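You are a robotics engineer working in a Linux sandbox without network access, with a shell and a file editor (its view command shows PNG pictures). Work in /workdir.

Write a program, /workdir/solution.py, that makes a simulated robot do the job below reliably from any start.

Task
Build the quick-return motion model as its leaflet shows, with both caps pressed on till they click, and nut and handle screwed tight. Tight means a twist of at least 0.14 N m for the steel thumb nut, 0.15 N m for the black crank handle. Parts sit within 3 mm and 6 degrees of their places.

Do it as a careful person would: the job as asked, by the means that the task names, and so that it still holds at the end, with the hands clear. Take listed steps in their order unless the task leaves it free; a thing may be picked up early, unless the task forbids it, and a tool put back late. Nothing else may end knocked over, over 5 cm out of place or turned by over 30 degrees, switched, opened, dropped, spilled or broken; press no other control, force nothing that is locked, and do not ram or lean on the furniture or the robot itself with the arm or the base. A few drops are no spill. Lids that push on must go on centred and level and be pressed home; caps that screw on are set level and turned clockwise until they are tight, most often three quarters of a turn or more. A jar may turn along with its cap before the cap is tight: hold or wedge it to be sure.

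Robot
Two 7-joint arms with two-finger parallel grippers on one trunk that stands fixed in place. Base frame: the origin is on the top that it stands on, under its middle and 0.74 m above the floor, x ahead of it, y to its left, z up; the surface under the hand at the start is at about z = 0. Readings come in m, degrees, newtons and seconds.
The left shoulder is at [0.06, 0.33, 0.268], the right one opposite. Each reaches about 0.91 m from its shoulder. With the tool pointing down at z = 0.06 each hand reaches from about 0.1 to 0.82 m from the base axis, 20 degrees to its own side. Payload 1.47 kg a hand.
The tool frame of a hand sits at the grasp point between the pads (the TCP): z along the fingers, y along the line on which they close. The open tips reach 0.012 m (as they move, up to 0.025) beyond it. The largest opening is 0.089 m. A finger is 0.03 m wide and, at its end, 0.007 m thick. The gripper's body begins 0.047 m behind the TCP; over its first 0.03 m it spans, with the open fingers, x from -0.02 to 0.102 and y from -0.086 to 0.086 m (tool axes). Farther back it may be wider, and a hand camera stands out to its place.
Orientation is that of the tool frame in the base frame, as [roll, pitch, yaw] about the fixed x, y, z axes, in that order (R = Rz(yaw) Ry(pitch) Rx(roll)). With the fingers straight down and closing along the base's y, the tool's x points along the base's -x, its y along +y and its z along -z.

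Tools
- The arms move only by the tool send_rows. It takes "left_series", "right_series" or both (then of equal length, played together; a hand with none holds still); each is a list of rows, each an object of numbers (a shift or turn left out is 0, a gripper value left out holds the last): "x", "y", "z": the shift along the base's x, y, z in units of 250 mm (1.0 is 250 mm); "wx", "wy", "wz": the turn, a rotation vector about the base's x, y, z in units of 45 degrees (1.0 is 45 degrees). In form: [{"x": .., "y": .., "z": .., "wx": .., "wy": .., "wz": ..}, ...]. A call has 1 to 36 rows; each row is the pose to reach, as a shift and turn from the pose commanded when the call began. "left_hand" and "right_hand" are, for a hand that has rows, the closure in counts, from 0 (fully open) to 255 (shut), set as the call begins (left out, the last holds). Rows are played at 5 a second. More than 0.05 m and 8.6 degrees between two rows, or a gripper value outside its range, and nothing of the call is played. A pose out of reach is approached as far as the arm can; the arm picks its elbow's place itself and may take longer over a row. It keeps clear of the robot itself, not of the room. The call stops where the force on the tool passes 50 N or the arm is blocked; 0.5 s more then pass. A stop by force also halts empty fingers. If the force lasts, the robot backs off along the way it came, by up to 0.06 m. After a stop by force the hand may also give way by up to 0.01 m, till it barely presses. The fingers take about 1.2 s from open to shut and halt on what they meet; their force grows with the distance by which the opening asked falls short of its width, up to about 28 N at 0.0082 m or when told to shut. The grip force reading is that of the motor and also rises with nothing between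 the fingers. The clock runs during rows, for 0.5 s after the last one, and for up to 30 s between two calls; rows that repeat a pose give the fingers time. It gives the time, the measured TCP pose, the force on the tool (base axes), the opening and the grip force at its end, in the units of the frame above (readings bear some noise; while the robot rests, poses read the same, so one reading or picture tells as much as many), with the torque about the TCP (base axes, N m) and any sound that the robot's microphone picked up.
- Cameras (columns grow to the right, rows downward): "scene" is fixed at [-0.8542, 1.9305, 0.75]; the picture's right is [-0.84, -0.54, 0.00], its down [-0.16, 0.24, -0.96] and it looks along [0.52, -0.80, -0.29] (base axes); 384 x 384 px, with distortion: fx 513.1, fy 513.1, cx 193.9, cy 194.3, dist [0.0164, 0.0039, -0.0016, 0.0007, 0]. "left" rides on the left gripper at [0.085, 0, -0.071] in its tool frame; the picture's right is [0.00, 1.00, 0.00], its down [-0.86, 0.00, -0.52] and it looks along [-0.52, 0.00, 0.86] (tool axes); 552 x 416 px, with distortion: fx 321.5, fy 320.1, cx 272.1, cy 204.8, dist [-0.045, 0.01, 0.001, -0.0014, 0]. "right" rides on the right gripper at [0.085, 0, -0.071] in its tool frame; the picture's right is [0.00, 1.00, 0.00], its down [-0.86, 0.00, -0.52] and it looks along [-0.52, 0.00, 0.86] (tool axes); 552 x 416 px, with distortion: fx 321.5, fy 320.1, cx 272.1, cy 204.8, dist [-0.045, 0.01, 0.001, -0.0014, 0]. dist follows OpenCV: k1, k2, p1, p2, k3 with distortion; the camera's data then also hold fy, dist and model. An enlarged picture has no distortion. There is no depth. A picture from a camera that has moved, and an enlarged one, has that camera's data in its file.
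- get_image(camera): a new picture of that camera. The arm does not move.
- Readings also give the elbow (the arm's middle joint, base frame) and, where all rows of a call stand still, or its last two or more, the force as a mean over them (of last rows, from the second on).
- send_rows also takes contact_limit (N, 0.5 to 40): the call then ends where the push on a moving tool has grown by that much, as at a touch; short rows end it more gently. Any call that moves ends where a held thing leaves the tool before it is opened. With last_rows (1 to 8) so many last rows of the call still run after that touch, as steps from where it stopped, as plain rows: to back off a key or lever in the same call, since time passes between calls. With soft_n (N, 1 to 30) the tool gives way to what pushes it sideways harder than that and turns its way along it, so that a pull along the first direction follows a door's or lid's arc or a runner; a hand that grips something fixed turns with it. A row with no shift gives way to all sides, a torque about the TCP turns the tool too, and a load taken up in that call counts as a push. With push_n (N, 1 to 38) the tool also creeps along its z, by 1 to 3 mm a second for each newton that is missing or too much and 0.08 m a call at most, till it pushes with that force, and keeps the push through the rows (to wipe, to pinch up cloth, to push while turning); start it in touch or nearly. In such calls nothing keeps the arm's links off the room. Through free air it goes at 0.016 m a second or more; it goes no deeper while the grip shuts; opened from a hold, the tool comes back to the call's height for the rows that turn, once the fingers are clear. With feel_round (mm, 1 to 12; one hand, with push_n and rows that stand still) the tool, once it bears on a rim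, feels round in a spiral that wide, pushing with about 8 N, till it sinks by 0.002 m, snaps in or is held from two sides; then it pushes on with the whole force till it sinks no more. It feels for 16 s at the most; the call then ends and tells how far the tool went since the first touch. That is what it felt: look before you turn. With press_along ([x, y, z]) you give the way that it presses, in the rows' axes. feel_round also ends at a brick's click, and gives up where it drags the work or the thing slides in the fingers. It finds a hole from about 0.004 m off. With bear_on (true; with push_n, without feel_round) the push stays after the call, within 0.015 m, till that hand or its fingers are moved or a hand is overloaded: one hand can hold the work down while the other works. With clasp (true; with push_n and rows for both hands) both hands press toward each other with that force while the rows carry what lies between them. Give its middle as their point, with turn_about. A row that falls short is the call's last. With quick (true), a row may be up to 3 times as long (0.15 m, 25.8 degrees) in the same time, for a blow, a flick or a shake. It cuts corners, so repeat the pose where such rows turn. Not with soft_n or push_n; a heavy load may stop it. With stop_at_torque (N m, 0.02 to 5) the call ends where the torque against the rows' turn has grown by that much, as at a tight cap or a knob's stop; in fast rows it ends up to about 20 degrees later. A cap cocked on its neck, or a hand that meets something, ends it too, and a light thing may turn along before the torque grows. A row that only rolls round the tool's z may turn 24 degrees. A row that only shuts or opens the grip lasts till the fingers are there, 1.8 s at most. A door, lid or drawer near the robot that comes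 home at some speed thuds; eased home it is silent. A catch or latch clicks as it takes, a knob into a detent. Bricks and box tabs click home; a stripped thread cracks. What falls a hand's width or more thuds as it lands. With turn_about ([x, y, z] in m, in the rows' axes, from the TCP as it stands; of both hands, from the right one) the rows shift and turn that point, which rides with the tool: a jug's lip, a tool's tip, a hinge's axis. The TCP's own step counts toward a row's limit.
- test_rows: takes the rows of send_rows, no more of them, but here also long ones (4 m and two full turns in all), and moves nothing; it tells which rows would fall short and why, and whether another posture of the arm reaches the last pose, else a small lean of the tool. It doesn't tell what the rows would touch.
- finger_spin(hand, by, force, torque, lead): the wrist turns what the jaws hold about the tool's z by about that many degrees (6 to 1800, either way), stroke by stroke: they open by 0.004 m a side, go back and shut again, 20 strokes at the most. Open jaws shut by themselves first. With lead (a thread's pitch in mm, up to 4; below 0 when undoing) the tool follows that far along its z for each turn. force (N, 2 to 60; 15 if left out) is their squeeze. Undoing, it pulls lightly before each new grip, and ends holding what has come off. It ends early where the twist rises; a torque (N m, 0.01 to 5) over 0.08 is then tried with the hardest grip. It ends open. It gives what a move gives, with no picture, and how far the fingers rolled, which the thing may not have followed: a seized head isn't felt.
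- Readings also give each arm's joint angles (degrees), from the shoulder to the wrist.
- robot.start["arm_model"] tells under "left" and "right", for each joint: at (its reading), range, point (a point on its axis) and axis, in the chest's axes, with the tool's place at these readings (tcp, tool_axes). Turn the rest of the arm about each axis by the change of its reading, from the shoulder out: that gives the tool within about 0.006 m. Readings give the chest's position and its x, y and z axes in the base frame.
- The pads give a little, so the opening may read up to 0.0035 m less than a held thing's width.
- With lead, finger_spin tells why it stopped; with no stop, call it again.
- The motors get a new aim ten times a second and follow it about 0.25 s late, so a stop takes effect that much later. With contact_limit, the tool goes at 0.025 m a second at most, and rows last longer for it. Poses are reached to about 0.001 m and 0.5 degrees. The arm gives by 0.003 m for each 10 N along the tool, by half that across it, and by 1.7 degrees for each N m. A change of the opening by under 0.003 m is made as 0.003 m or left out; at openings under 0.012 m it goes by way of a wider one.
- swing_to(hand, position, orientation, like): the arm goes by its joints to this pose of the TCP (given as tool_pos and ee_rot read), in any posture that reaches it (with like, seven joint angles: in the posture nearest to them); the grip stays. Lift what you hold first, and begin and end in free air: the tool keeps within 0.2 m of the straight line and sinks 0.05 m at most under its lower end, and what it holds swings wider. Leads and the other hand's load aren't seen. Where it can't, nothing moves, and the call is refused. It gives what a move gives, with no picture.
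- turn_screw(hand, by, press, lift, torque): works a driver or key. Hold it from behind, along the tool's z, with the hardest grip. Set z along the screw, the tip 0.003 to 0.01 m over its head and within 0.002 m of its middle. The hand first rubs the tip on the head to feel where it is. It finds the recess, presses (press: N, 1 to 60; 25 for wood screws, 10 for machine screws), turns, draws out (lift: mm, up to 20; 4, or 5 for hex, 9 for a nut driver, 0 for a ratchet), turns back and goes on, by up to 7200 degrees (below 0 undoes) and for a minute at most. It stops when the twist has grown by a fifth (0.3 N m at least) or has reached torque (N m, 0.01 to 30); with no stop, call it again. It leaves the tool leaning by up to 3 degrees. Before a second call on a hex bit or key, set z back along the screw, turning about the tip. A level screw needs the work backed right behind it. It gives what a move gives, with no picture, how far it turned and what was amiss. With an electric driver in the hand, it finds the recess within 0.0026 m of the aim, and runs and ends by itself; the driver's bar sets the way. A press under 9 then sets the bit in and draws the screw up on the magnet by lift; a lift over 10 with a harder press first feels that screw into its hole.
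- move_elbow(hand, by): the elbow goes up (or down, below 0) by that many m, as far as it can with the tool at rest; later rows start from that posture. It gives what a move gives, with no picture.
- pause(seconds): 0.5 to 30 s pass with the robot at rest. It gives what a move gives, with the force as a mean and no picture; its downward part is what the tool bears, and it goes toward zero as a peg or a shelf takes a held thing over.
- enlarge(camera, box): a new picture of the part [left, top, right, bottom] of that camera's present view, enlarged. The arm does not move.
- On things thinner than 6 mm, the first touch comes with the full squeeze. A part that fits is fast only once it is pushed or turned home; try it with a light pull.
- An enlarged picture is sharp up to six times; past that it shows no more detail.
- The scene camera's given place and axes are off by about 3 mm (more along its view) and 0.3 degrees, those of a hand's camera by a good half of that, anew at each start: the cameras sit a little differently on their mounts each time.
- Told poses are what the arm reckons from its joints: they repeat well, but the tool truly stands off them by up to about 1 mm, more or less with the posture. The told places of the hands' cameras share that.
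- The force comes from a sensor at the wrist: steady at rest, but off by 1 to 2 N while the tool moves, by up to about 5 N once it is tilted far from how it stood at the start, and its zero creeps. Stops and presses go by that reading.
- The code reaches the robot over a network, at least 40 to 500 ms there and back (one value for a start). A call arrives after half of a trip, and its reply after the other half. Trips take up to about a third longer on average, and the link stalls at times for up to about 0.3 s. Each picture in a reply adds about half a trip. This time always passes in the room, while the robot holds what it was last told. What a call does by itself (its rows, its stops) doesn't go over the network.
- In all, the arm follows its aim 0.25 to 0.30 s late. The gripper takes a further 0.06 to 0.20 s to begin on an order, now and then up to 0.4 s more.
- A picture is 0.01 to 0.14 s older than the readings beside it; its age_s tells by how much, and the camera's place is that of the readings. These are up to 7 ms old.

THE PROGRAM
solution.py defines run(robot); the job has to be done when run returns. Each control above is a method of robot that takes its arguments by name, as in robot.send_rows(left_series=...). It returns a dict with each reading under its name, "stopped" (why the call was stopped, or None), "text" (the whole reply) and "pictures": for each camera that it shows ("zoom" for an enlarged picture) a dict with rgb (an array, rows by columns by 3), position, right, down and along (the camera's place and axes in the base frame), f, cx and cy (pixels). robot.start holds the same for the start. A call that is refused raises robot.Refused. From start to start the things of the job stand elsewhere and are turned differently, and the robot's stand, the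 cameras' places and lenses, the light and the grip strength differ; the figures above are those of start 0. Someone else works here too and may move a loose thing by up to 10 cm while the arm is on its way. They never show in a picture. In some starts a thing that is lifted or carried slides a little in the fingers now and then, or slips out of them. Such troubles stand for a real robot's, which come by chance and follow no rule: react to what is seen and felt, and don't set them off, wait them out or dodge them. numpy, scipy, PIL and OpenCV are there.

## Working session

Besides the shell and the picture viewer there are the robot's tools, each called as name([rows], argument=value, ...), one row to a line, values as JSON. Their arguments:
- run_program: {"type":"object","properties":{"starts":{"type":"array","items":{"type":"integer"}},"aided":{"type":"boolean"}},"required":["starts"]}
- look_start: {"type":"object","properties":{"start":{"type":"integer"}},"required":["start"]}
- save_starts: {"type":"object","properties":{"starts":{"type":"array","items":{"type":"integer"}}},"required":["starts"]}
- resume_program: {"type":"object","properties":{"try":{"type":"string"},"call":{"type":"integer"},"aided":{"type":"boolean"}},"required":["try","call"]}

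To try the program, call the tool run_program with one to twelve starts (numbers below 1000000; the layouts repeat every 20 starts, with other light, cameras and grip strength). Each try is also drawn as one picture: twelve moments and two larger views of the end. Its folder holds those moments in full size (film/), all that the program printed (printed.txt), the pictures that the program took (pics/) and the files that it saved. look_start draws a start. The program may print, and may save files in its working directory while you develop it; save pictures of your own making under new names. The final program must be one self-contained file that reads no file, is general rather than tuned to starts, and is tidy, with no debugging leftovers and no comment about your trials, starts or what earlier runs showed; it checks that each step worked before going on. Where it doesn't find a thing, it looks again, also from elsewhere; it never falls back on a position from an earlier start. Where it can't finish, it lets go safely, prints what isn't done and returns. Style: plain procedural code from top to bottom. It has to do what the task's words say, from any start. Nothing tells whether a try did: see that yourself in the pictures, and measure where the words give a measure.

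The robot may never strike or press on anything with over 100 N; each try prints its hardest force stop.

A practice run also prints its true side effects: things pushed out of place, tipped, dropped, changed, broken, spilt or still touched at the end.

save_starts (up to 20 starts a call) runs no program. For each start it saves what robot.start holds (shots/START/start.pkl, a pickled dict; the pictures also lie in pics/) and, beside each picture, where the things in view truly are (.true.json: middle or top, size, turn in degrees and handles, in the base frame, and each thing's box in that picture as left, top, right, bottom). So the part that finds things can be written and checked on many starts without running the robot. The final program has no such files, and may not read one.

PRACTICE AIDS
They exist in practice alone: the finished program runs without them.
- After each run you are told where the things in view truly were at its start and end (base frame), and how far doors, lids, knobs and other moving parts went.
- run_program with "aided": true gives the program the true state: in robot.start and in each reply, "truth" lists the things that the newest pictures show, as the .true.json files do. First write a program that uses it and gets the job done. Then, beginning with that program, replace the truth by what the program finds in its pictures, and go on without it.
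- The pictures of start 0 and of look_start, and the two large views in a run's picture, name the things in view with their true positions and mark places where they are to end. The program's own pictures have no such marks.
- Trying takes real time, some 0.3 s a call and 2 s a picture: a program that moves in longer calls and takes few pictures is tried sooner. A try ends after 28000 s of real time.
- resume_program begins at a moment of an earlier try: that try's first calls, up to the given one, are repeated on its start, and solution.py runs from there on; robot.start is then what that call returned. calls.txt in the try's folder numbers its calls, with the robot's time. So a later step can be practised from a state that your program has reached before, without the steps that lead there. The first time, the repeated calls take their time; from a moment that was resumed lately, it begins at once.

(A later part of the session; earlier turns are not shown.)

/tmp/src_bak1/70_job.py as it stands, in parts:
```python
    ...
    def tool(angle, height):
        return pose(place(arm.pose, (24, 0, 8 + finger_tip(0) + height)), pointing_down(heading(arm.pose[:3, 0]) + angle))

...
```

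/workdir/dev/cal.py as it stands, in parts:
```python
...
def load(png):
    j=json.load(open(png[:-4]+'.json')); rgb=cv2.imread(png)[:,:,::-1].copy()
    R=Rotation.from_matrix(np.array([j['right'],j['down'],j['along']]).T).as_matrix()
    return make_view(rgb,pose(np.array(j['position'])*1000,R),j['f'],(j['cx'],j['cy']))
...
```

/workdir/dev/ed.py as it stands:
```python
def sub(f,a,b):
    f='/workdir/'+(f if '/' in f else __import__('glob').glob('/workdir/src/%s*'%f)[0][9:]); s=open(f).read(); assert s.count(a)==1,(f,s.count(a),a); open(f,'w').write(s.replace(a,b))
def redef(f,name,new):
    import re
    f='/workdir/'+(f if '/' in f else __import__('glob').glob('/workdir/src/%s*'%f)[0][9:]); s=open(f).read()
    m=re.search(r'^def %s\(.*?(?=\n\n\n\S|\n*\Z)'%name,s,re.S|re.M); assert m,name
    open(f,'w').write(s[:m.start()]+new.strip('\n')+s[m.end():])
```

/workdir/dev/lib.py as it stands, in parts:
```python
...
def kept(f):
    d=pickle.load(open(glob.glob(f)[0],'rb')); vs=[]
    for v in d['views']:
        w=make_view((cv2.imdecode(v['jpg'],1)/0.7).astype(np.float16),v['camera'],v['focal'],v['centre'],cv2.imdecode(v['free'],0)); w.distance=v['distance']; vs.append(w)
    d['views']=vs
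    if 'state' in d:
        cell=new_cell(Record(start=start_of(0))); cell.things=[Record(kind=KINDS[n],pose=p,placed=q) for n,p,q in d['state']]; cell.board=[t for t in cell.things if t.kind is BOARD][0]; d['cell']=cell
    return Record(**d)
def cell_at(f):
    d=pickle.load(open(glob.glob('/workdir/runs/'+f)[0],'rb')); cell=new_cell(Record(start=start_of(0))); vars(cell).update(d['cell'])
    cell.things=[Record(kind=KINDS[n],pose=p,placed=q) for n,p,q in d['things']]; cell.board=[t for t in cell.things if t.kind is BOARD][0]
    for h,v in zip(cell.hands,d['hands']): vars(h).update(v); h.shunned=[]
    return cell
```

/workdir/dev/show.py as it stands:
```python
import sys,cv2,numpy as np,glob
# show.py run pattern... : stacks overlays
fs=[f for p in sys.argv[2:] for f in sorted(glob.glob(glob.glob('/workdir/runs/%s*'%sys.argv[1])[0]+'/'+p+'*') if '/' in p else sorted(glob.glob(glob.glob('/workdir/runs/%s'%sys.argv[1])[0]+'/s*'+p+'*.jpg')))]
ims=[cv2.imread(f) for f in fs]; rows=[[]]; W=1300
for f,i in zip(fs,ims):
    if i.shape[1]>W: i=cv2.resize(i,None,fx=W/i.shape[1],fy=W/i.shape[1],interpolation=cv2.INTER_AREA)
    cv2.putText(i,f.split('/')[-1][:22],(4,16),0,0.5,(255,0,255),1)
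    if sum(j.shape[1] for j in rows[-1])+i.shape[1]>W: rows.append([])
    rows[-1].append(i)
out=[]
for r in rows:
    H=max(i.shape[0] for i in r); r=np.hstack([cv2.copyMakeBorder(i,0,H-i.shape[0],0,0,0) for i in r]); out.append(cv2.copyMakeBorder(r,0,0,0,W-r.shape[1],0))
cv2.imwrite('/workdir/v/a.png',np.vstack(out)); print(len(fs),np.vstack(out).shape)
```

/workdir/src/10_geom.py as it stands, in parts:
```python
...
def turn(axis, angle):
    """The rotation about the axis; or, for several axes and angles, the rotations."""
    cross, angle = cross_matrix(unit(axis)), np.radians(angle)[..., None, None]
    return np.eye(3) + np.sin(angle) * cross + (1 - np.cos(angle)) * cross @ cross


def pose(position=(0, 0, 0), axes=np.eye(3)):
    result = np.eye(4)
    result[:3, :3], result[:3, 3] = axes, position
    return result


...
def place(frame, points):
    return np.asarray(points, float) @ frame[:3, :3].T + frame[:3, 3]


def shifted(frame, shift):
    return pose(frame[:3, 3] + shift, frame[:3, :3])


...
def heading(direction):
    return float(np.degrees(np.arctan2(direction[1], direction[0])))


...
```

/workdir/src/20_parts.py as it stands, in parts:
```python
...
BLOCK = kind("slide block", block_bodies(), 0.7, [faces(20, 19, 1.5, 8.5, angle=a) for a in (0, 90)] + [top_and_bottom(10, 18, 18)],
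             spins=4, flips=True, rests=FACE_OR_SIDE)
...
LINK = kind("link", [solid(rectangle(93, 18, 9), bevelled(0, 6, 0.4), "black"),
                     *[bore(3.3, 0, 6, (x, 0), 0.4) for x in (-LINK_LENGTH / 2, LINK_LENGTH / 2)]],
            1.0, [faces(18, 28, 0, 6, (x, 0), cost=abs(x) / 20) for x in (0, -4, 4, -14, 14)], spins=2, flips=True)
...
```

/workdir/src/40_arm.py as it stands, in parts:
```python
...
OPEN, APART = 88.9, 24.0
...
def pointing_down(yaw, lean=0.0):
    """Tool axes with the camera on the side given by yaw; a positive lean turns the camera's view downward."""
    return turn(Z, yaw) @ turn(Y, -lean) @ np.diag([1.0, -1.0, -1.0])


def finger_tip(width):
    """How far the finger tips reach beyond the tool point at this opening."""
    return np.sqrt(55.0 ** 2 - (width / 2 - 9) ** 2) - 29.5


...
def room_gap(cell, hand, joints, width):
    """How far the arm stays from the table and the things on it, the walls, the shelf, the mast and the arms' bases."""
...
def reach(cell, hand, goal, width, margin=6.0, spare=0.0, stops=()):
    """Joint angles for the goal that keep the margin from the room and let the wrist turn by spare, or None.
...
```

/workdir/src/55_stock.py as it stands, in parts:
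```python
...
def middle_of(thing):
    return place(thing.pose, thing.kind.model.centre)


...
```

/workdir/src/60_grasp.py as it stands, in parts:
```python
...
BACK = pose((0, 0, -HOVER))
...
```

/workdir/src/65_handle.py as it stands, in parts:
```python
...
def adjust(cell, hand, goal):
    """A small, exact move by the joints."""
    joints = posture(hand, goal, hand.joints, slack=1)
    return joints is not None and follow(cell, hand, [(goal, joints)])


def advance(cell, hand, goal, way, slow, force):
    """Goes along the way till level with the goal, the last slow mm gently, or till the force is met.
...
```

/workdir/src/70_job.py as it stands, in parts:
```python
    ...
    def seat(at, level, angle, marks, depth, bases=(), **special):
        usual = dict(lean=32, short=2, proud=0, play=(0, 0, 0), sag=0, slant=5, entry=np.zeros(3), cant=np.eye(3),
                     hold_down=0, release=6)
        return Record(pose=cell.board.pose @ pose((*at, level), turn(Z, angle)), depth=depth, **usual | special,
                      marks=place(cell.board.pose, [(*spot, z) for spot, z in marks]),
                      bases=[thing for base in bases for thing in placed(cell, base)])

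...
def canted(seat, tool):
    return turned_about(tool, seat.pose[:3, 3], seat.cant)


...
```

```bash
cd /workdir; sed -n 40,85p src/10_geom.py; cat > dev/q19.py <<'E'
exec(open('/workdir/dev/lib.py').read())
for f in sorted(glob.glob('/workdir/runs/040_start83/k*_seat.pkl')):
    d=pickle.load(open(f,'rb')); st={n:p for n,p,q in d['state']}
    B=st['motion board']; A=st['slotted arm']; R=st['ram']
    tr={t['name']:t for t in d['truth']}
    a=tr.get('yellow slotted arm'); 
    print(f[-14:-9],'det-1 %.1e %.1e'%(np.linalg.det(B)-1,np.linalg.det(A)-1),'tip',place(A,(205,0,23)),'ram',place(R,(0,0,44)),'| true arm',a and (np.array(a['centre'])*1000,a.get('turn'),a.get('tilt')),'ram',np.array(tr['green ram']['centre'])*1000 if 'green ram' in tr else None)
print(a)
E
python3 dev/q19.py | head -42 | cut -c1-220; python3 dev/show.py 040_start83 0367_seat 0391_seat
```

```text
    """The rotation about the axis; or, for several axes and angles, the rotations."""
    cross, angle = cross_matrix(unit(axis)), np.radians(angle)[..., None, None]
    return np.eye(3) + np.sin(angle) * cross + (1 - np.cos(angle)) * cross @ cross


def pose(position=(0, 0, 0), axes=np.eye(3)):
    result = np.eye(4)
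    result[:3, :3], result[:3, 3] = axes, position
    return result


def inverse(frame):
    return pose(-frame[:3, :3].T @ frame[:3, 3], frame[:3, :3].T)


def place(frame, points):
    return np.asarray(points, float) @ frame[:3, :3].T + frame[:3, 3]


def shifted(frame, shift):
    return pose(frame[:3, 3] + shift, frame[:3, :3])


def turned_about(frame, point, rotation):
    return pose(point + rotation @ (frame[:3, 3] - point), rotation @ frame[:3, :3])


def angle_between(a, b):
    return float(np.degrees(np.arccos(np.clip(unit(a) @ unit(b), -1, 1))))


def turn_size(rotation):
    return float(np.degrees(np.arccos(np.clip((np.trace(rotation) - 1) / 2, -1, 1))))


def turn_onto(a, b):
    """The smallest rotation that takes direction a to direction b."""
    axis = np.cross(a, b)
    if np.linalg.norm(axis) < 1e-9:
        axis = np.cross(a, X if abs(a[0]) < 0.9 else Y)
    return turn(axis, angle_between(a, b))


def heading(direction):
    return float(np.degrees(np.arctan2(direction[1], direction[0])))

k0089 det-1 0.0e+00 1.8e-15 tip [195.11 386.87  34.96] ram [ 263.25 -273.05   51.38] | true arm (array([278., 448.,  25.]), None, 21) ram [ 263. -273.   30.]
k0121 det-1 0.0e+00 1.8e-15 tip [195.11 386.87  34.96] ram [ 263.25 -273.05   51.38] | true arm (array([278., 448.,  25.]), None, 21) ram [ 263. -273.   30.]
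k0184 det-1 -5.6e-16 -1.9e-15 tip [212.39 367.78  30.89] ram [ 263.25 -273.05   51.38] | true arm (array([285.,  47., 113.]), None, 1) ram [ 263. -273.   30.]
k0218 det-1 -1.4e-15 -1.8e-15 tip [209.23  -0.9   59.55] ram [ 263.25 -273.05   51.38] | true arm (array([312.,   4.,  48.]), None, 0) ram [ 263. -273.   30.]
k0254 det-1 -4.6e-15 -1.6e-14 tip [210.11  -0.94  59.37] ram [ 263.39 -272.92   50.99] | true arm (array([313.,   4.,  48.]), None, 0) ram [ 263. -273.   30.]
k0293 det-1 -1.3e-14 -2.4e-14 tip [209.43  -1.41  58.49] ram [ 263.26 -272.9    50.55] | true arm (array([313.,   4.,  48.]), None, 0) ram [ 263. -273.   30.]
k0328 det-1 -3.8e-14 -4.9e-14 tip [209.84  -0.73  58.99] ram [ 262.42 -273.13   51.39] | true arm (array([313.,   4.,  48.]), None, 0) ram [278.  63.  71.]
k0356 det-1 -1.1e-13 -3.8e-13 tip [210.36  -0.31  59.25] ram [209.16  74.14  59.23] | true arm (array([313.,   4.,  48.]), None, 0) ram [210.  74.  38.]
k0367 det-1 -3.4e-13 -6.0e-13 tip [210.29  -1.51  59.67] ram [209.11  72.95  59.61] | true arm (array([313.,   4.,  48.]), None, 0) ram [210.  74.  38.]
k0380 det-1 -1.0e-12 -3.9e-12 tip [210.63  -0.47  59.04] ram [209.4  74.3  58.8] | true arm (array([313.,   4.,  48.]), None, 0) ram [209.  75.  38.]
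k0391 det-1 -3.1e-12 -5.9e-12 tip [210.41  -0.89  59.01] ram [209.19  73.87  58.77] | true arm (array([313.,   4.,  48.]), None, 0) ram [209.  75.  38.]
k0404 det-1 -9.2e-12 -3.6e-11 tip [210.38  -1.78  59.23] ram [209.3   74.47  58.52] | true arm (array([313.,   4.,  48.]), None, 0) ram [209.  74.  38.]
k0415 det-1 -2.8e-11 -5.5e-11 tip [210.18  -2.19  59.09] ram [209.09  74.06  58.38] | true arm (array([313.,   4.,  48.]), None, 0) ram [209.  74.  38.]
k0426 det-1 -8.3e-11 -3.3e-10 tip [210.51  -0.81  58.91] ram [209.24  74.52  58.2 ] | true arm (array([313.,   4.,  48.]), None, 0) ram [209.  74.  38.]
k0437 det-1 -2.5e-10 -5.0e-10 tip [210.62  -0.96  58.79] ram [209.43  74.37  58.09] | true arm (array([313.,   4.,  48.]), None, 0) ram [209.  74.  38.]
k0448 det-1 -7.5e-10 -3.0e-09 tip [210.37  -1.4   59.31] ram [209.23  74.96  58.15] | true arm (array([313.,   4.,  48.]), None, 0) ram [209.  74.  38.]
k0459 det-1 -2.2e-09 -4.5e-09 tip [210.24  -1.85  59.23] ram [209.18  74.51  58.07] | true arm (array([313.,   4.,  48.]), None, 0) ram [209.  74.  38.]
k0472 det-1 -6.7e-09 -2.7e-08 tip [210.51  -1.68  59.33] ram [209.47  74.48  58.53] | true arm (array([313.,   4.,  48.]), None, 0) ram [209.  74.  38.]
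k0483 det-1 -2.0e-08 -4.0e-08 tip [210.2   -2.24  59.17] ram [209.13  73.92  58.37] | true arm (array([313.,   3.,  48.]), None, 0) ram [209.  74.  38.]
k0494 det-1 -6.0e-08 -2.4e-07 tip [210.41  -2.07  59.53] ram [209.49  74.98  58.18] | true arm (array([313.,   3.,  48.]), None, 0) ram [209.  74.  38.]
k0505 det-1 -1.8e-07 -3.6e-07 tip [209.61  -2.66  59.27] ram [208.85  74.39  57.94] | true arm (array([313.,   3.,  48.]), None, 0) ram [209.  74.  38.]
k0516 det-1 -5.4e-07 -2.2e-06 tip [210.29  -2.08  59.62] ram [209.65  75.1   58.27] | true arm (array([313.,   3.,  48.]), None, 0) ram [210.  75.  38.]
k0528 det-1 -1.6e-06 -3.3e-06 tip [210.02  -2.35  59.34] ram [209.29  74.82  58.  ] | true arm (array([313.,   3.,  48.]), None, 0) ram [210.  75.  38.]
k0539 det-1 -4.9e-06 -2.0e-05 tip [209.93  -2.19  59.46] ram [210.04  76.71  57.55] | true arm (array([312.,   3.,  48.]), None, 0) ram [210.  75.  38.]
k0551 det-1 -1.5e-05 -2.9e-05 tip [209.54  -3.01  59.37] ram [209.68  75.89  57.45] | true arm (array([312.,   3.,  48.]), None, 0) ram [210.  75.  38.]
k0562 det-1 -4.4e-05 -1.8e-04 tip [209.86  -2.24  59.3 ] ram [209.84  76.14  57.88] | true arm (array([312.,   3.,  48.]), None, 0) ram [210.  75.  38.]
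k0574 det-1 -1.3e-04 -2.6e-04 tip [209.86  -2.81  59.22] ram [209.76  75.55  57.8 ] | true arm (array([313.,   3.,  48.]), None, 0) ram [210.  75.  38.]
k0585 det-1 -4.0e-04 -1.6e-03 tip [210.05  -2.5   59.49] ram [210.22  76.26  58.25] | true arm (array([312.,   3.,  48.]), None, 0) ram [210.  76.  38.]
k0597 det-1 -1.2e-03 -2.4e-03 tip [209.81  -2.8   59.46] ram [209.95  75.83  58.21] | true arm (array([312.,   3.,  48.]), None, 0) ram [210.  76.  38.]
k0611 det-1 -3.6e-03 -1.4e-02 tip [210.58  -1.08  60.13] ram [209.82  76.16  59.06] | true arm (array([313.,   3.,  48.]), None, 0) ram [210.  75.  38.]
k0622 det-1 -1.1e-02 -2.1e-02 tip [210.52   0.58  61.21] ram [209.54  76.66  60.09] | true arm (array([313.,   3.,  48.]), None, 0) ram [210.  75.  38.]
k0645 det-1 -6.7e-16 -3.2e-02 tip [210.76   3.34  62.2 ] ram [209.09  77.72  61.01] | true arm (array([312.,   5.,  48.]), None, 0) ram [210.  75.  38.]
k0656 det-1 -2.0e-15 -3.2e-02 tip [211.78   2.94  62.01] ram [209.99  77.32  60.85] | true arm (array([312.,   4.,  48.]), None, 0) ram [210.  75.  38.]
k0667 det-1 -6.8e-15 -3.2e-02 tip [211.78   2.46  61.96] ram [209.97  76.84  60.8 ] | true arm (array([312.,   5.,  48.]), None, 0) ram [210.  75.  38.]
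k0678 det-1 -1.9e-14 -3.2e-02 tip [211.64   2.63  61.85] ram [209.88  77.01  60.7 ] | true arm (array([312.,   5.,  48.]), None, 0) ram [210.  75.  38.]
k0689 det-1 -5.9e-14 -3.2e-02 tip [211.48   2.37  61.82] ram [209.75  76.75  60.66] | true arm (array([312.,   4.,  48.]), None, 0) ram [210.  75.  38.]
k0700 det-1 -1.8e-13 -3.2e-02 tip [211.87   2.43  61.82] ram [210.1   76.8   60.66] | true arm (array([312.,   4.,  48.]), None, 0) ram [210.  75.  38.]
k0712 det-1 -5.3e-13 -3.2e-02 tip [211.61   2.62  61.42] ram [209.86  77.    60.3 ] | true arm (array([313.,   4.,  48.]), None, 0) ram [210.  75.  38.]
k0748 det-1 -1.6e-12 -9.2e-02 tip [215.91  10.25  63.17] ram [210.04  74.63  65.17] | true arm (array([312.,   4.,  49.]), None, 1) ram [212.  86.  38.]
k0763 det-1 -4.7e-12 -9.2e-02 tip [215.56   9.35  63.27] ram [209.49  73.71  65.26] | true arm (array([312.,   4.,  48.]), None, 0) ram [212.  86.  38.]
k0778 det-1 -1.4e-11 -9.2e-02 tip [215.75   9.55  63.58] ram [209.71  73.91  65.53] | true arm (array([312.,   4.,  48.]), None, 0) ram [212.  86.  38.]
k0793 det-1 -4.3e-11 -9.2e-02 tip [216.11   9.59  63.44] ram [210.03  73.95  65.41] | true arm (array([312.,   4.,  48.]), None, 0) ram [212.  86.  38.]
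2 (1818, 1300, 3)Exception ignored on flushing sys.stdout:
BrokenPipeError: [Errno 32] Broken pipe
```

View /workdir/v/a.png

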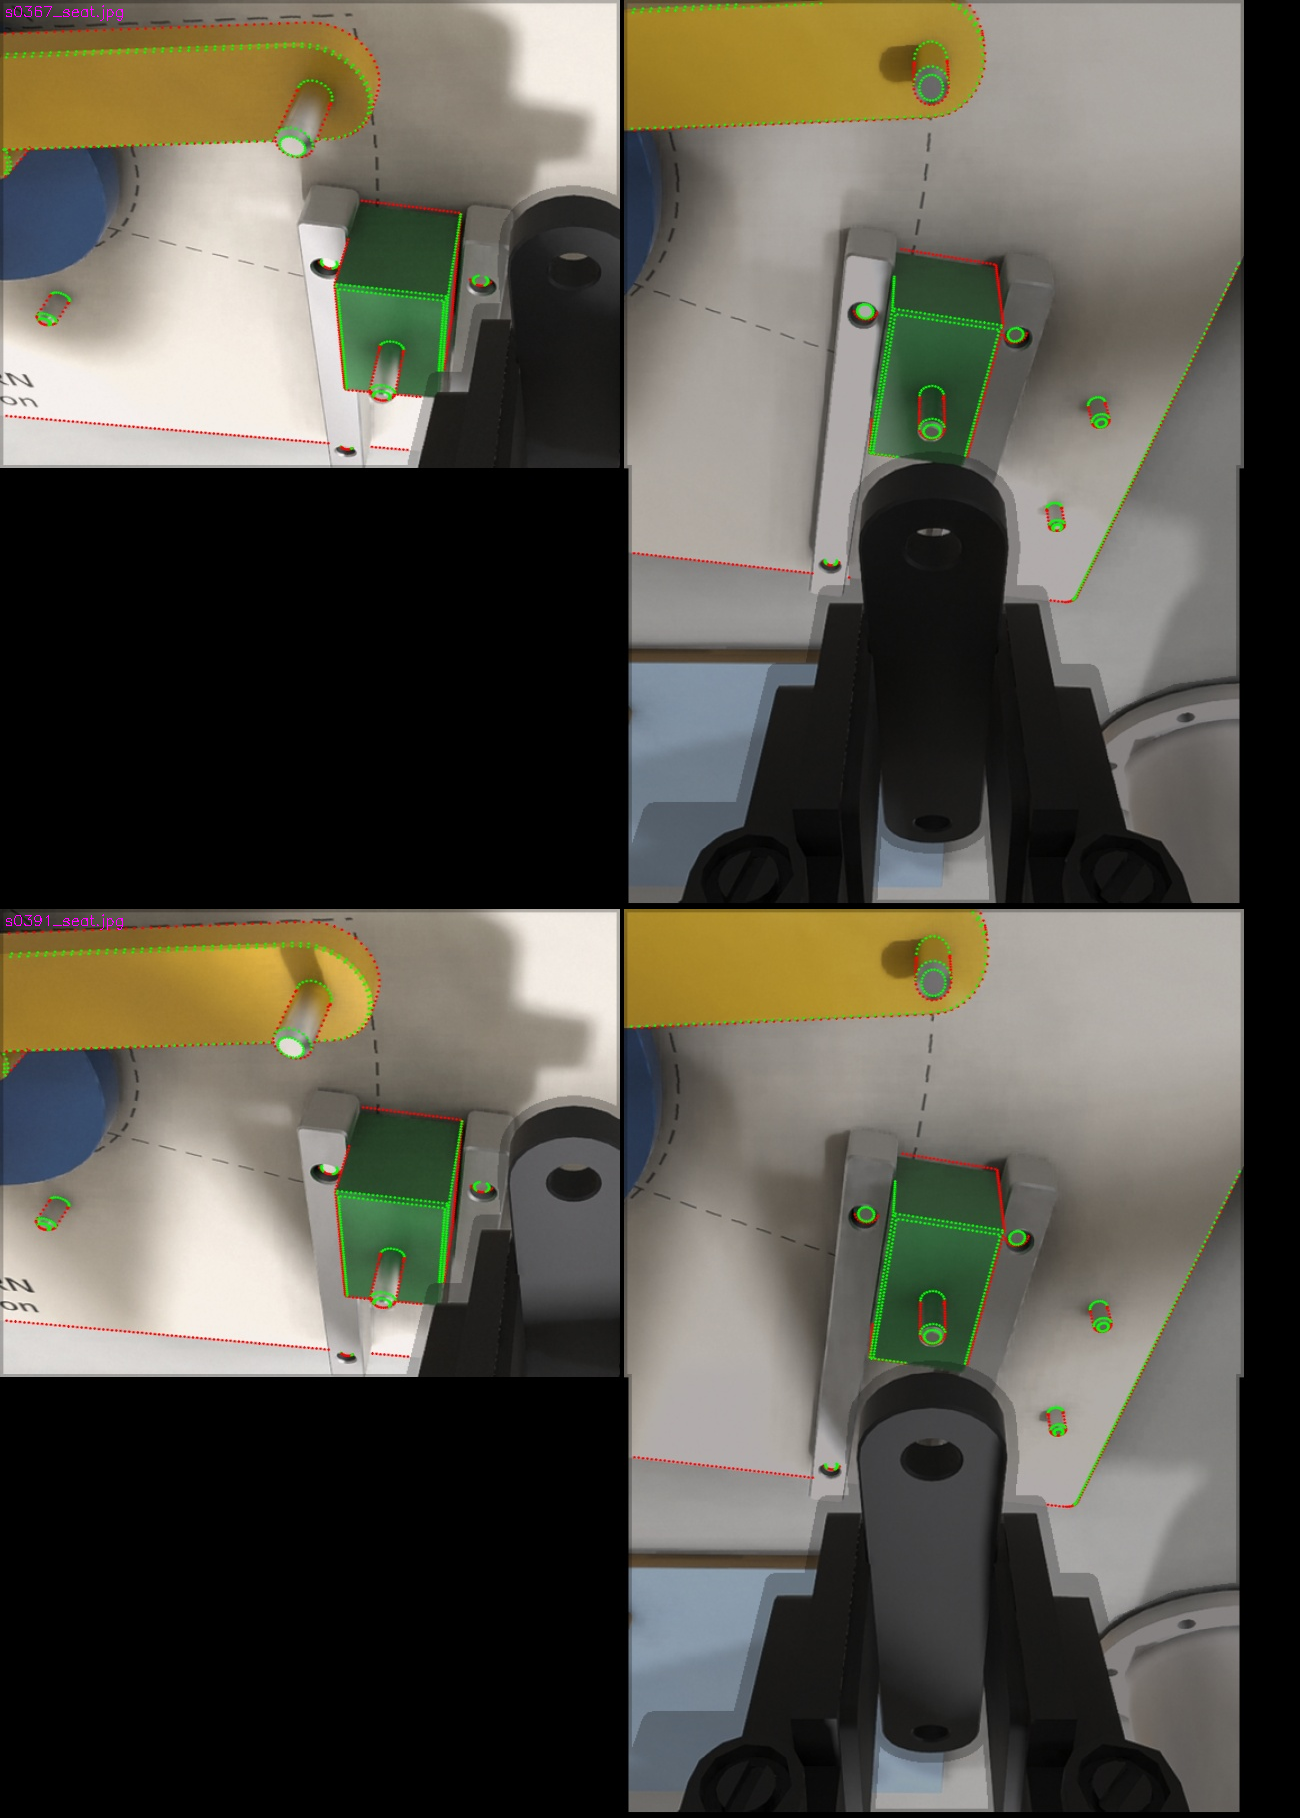

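```bash
cd /workdir; cat > /tmp/e.py <<'E'
exec(open('/workdir/dev/ed.py').read())
sub('10','''    return pose(-frame[:3, :3].T @ frame[:3, 3], frame[:3, :3].T)
''','''    return np.linalg.inv(frame)
''')
redef('70','set_in','''def probe(cell, hand, goal, shifts):
    """Lowers the held part to the goal, shifted by the first of the shifts with which it doesn't land on something.

    It gives that shift, or None.
    """
    rise = (hand.tool[2, 3] - goal[2, 3]) * Z
    for shift in shifts:
        if np.any(shift):
            adjust(cell, hand, shifted(goal, shift + rise))
        if advance(cell, hand, shifted(goal, shift), -Z, 20, 6) < 1.6:
            return shift
        adjust(cell, hand, shifted(goal, shift + rise))
    return None


def set_in(cell, hand, seat, tool):
    """Starts a part that has two things to join: it enters the one that can move, and draws it into line with the other."""
    along, across = 1.7 * seat.pose[:3, :2].T
    shifts = [0 * along, along, -along, 2 * along, -2 * along]
    first = probe(cell, hand, shifted(canted(seat, tool), seat.entry + 13 * Z), shifts[:3] + [across, -across] + shifts[3:])
    if first is None:
        return False
    adjust(cell, hand, shifted(canted(seat, tool), first + 13 * Z))
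    if hand.load.kind is LINK:
        second = probe(cell, hand, shifted(canted(seat, tool), first + 8 * Z), shifts)
        return second is not None and adjust(cell, hand, shifted(tool, first + second + 8 * Z))
    return True
''')
E
python3 /tmp/e.py; grep -h -B3 -A6 "advance left" runs/03[5-8]*/log.txt runs/040*/log.txt >/dev/null; for d in runs/03[5-8]_start* runs/040_start*; do awk -v d=$(basename $d) '/STEP/{s=$4$5} (s=="link0"||s=="timingpin") && /adjust/{a=1} s=="link0"&&/ load /{n=0} s=="link0"&&/advance left/&&a{o=o" "$5} s=="link0"&&/slide_on/{o=o" |"} END{print d,o}' $d/log.txt; done 2>/dev/null | cut -c1-170; grep -n "inverse(" src/*.py | wc -l; grep -n "^def peg" -A4 src/10_geom.py; grep -n "^def bore" -A6 src/10_geom.py
```

```text
035_start43  -0.4 1.8 0.4 -0.7 0.7 |
035_start44  0.0 1.5 0.4 -0.5 1.9 |
035_start46  -0.7 2.1 0.3 1.8 -0.7 0.2 0.4 | 0.8 1.1 -0.4 0.4 1.2 |
035_start47  0.0 2.3 -0.3 0.7 3.2 |
035_start49  0.2 1.7 -0.0 0.8 1.1 |
035_start50  -0.1 1.1 0.3 -0.3 1.0 |
036_start42  0.5 1.9 -0.6 -0.5 1.3 |
036_start48  0.0 1.6 0.2 0.3 5.4 |
036_start51  0.3 3.1 -0.0 0.5 0.9 |
036_start52  0.0 2.2 -0.6 0.2 1.1 |
036_start53  -0.5 1.5 0.1 -0.6 0.9 |
036_start63  0.3 1.8 0.2 -0.1 0.7 |
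037_start54  0.7 1.4 0.2 -0.2 1.1 |
037_start55  0.6 0.1
037_start56 
037_start57 
037_start58 
037_start59  0.4 2.3 -0.5 0.1 1.8 |
038_start60  0.0 1.4 -0.1 0.2 0.8 |
038_start61  -0.2 1.5 3.8 | 2.4 3.2 | 1.3 -0.6 0.2 0.9 |
038_start75  0.3 2.6 -0.4 0.4 0.8 |
038_start76  -0.9 1.6 -0.1 0.6 0.6 |
038_start77  -0.3 1.8 0.0 0.2 0.9 |
038_start78  0.6 2.6 -0.1 3.0 | 3.5 -0.7 0.3 2.4 |
040_start65 
040_start83  -0.3 1.4 -0.1 2.3 | 1.9 0.1 2.1 | 2.0 4.1 | 1.9 3.6 | 1.7 -0.2 2.1 | 1.8 3.5 | 2.1 3.6 | 1.7 3.9 | 1.8 3.3 | 1.6 3.6 | 1.4 -0.3 2.7 | -0.7 0.4 0.8 0.4 0.9 0.
040_start87  0.1 2.3 2.7 | 2.2 -0.2 -0.1 2.6 |
040_start88  -0.1 1.6 -0.4 0.1 2.4 |
040_start97  0.4 1.4 -0.1 0.1 1.6 |
040_start98  0.3 2.4 3.6 | 2.4 -0.8 -0.7 1.1 |
28
132:def peg(radius, bottom, top, at=(0, 0), bevel=1.0):
133-    return solid(None, [(radius, bottom), (radius, top - bevel), (radius - bevel, top)], "steel", at, (1, 1))
134-
135-
136-def bore(radius, bottom, top, at=(0, 0), bevel=0.3):
136:def bore(radius, bottom, top, at=(0, 0), bevel=0.3):
137-    return solid(None, bevelled(bottom, top, bevel, 0) * np.array([-1, 1]) + [radius, 0], None, at, hole=True)
138-
139-
140-def within(body, points, margin):
141-    """Which points lie inside the body, grown by the margin."""
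142-    z = points[..., 2]
```

```bash
cd /workdir; grep -n "^ 18[78] " runs/040_start65/log.txt | cut -c1-250; sed -n '186,192p' runs/040_start65/calls.txt | cut -c1-330; cat > dev/q20.py <<'E'
exec(open('/workdir/dev/lib.py').read())
cell=cell_at('040_start65/c0162.pkl'); d=kept('/workdir/runs/040_start65/k0194*.pkl')
th=[t for t in cell.things if t.kind is BLOCK][0]; th.pose=d.pose; cell.cramped=True; cell.shoved=[]; c=middle_of(th); print(c,cell.hands[0].limits.T,cell.hands[0].points[0])
out=heading(c-cell.hands[0].points[0])
for h in cell.hands:
  for lean in (0,15,30,45,60):
    row=[]
    for az in (-60,-30,0,30,60):
      best=None
      for roll in (0,90,180,270):
        R=turn(turn(Z,out+az)@Y,lean)@pointing_down(out+az+roll); T=pose(c+Z*12-R@Z*finger_tip(0),R)
        j=reach(cell,h,T,0,7,0,[(T@BACK,OPEN)])
        if j is not None:
            g=room_gap(cell,h,j,0)
            if best is None or g>best[0]: best=(round(g),roll,int(j[3]),int(j[5]))
      row.append(best)
    print(h.name,lean,row)
E
python3 dev/q20.py; python3 dev/show.py 040_start65 0194_insp
```

```text
54: 187  305  inspect slide block True [144.2 305.3   5.8] s0.58 err [ 0.2 -0.7  0.8] tilt 0/0 cpu 1.3
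55: 187  305  plan left cost 5.44 open +7 pitch 30 lean 30 yaw -33 at [0.  3.8 8.4] cpu 2.5
56: 187  305    REFUSED swing_to it found no way there; nothing moved
57: 188  311    REFUSED swing_to it found no way there; nothing moved
58: 188  311   TRAVEL FAILED left [155.2 302.5 218.7] -> [170.6 288.3  70.2] lean 30 yaw -33
59: 188  311  grip False w 88.4/20.0
186 305.1 s swing_to
187 305.5 s enlarge
188 310.9 s swing_to
189 315.5 s swing_to
190 317.1 s swing_to
191 317.4 s enlarge
192 319.2 s swing_to
[143.85 305.37   5.41] [[-175. -116. -175.   -3. -175.  -95. -175.]
 [ 175.  118.  175.  181.  175.  178.  175.]] [ 60.1 330.  268. ]
left 0 [None, None, None, None, None]
left 15 [None, None, None, None, None]
left 30 [(11, 0, 160, -51), (20, 0, 173, 78), (22, 0, 153, -51), (20, 0, 153, -47), (11, 0, 160, -51)]
left 45 [(24, 0, 169, 61), (24, 270, 164, 63), (32, 90, 163, 63), (24, 270, 164, 63), (24, 0, 169, 61)]
left 60 [(18, 270, 157, 69), (23, 0, 152, 72), (23, 0, 150, 73), (23, 0, 152, 72), (23, 0, 157, 69)]
right 0 [None, None, None, None, None]
right 15 [None, None, None, None, None]
right 30 [(11, 0, 107, 38), (19, 0, 101, 33), (22, 0, 82, 56), (8, 0, 51, 82), None]
right 45 [(10, 270, 109, 16), (24, 270, 103, 39), (32, 90, 78, 66), None, None]
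right 60 [(17, 0, 115, 35), (23, 90, 103, 52), (23, 0, 71, 77), None, None]
1 (468, 1300, 3)
```

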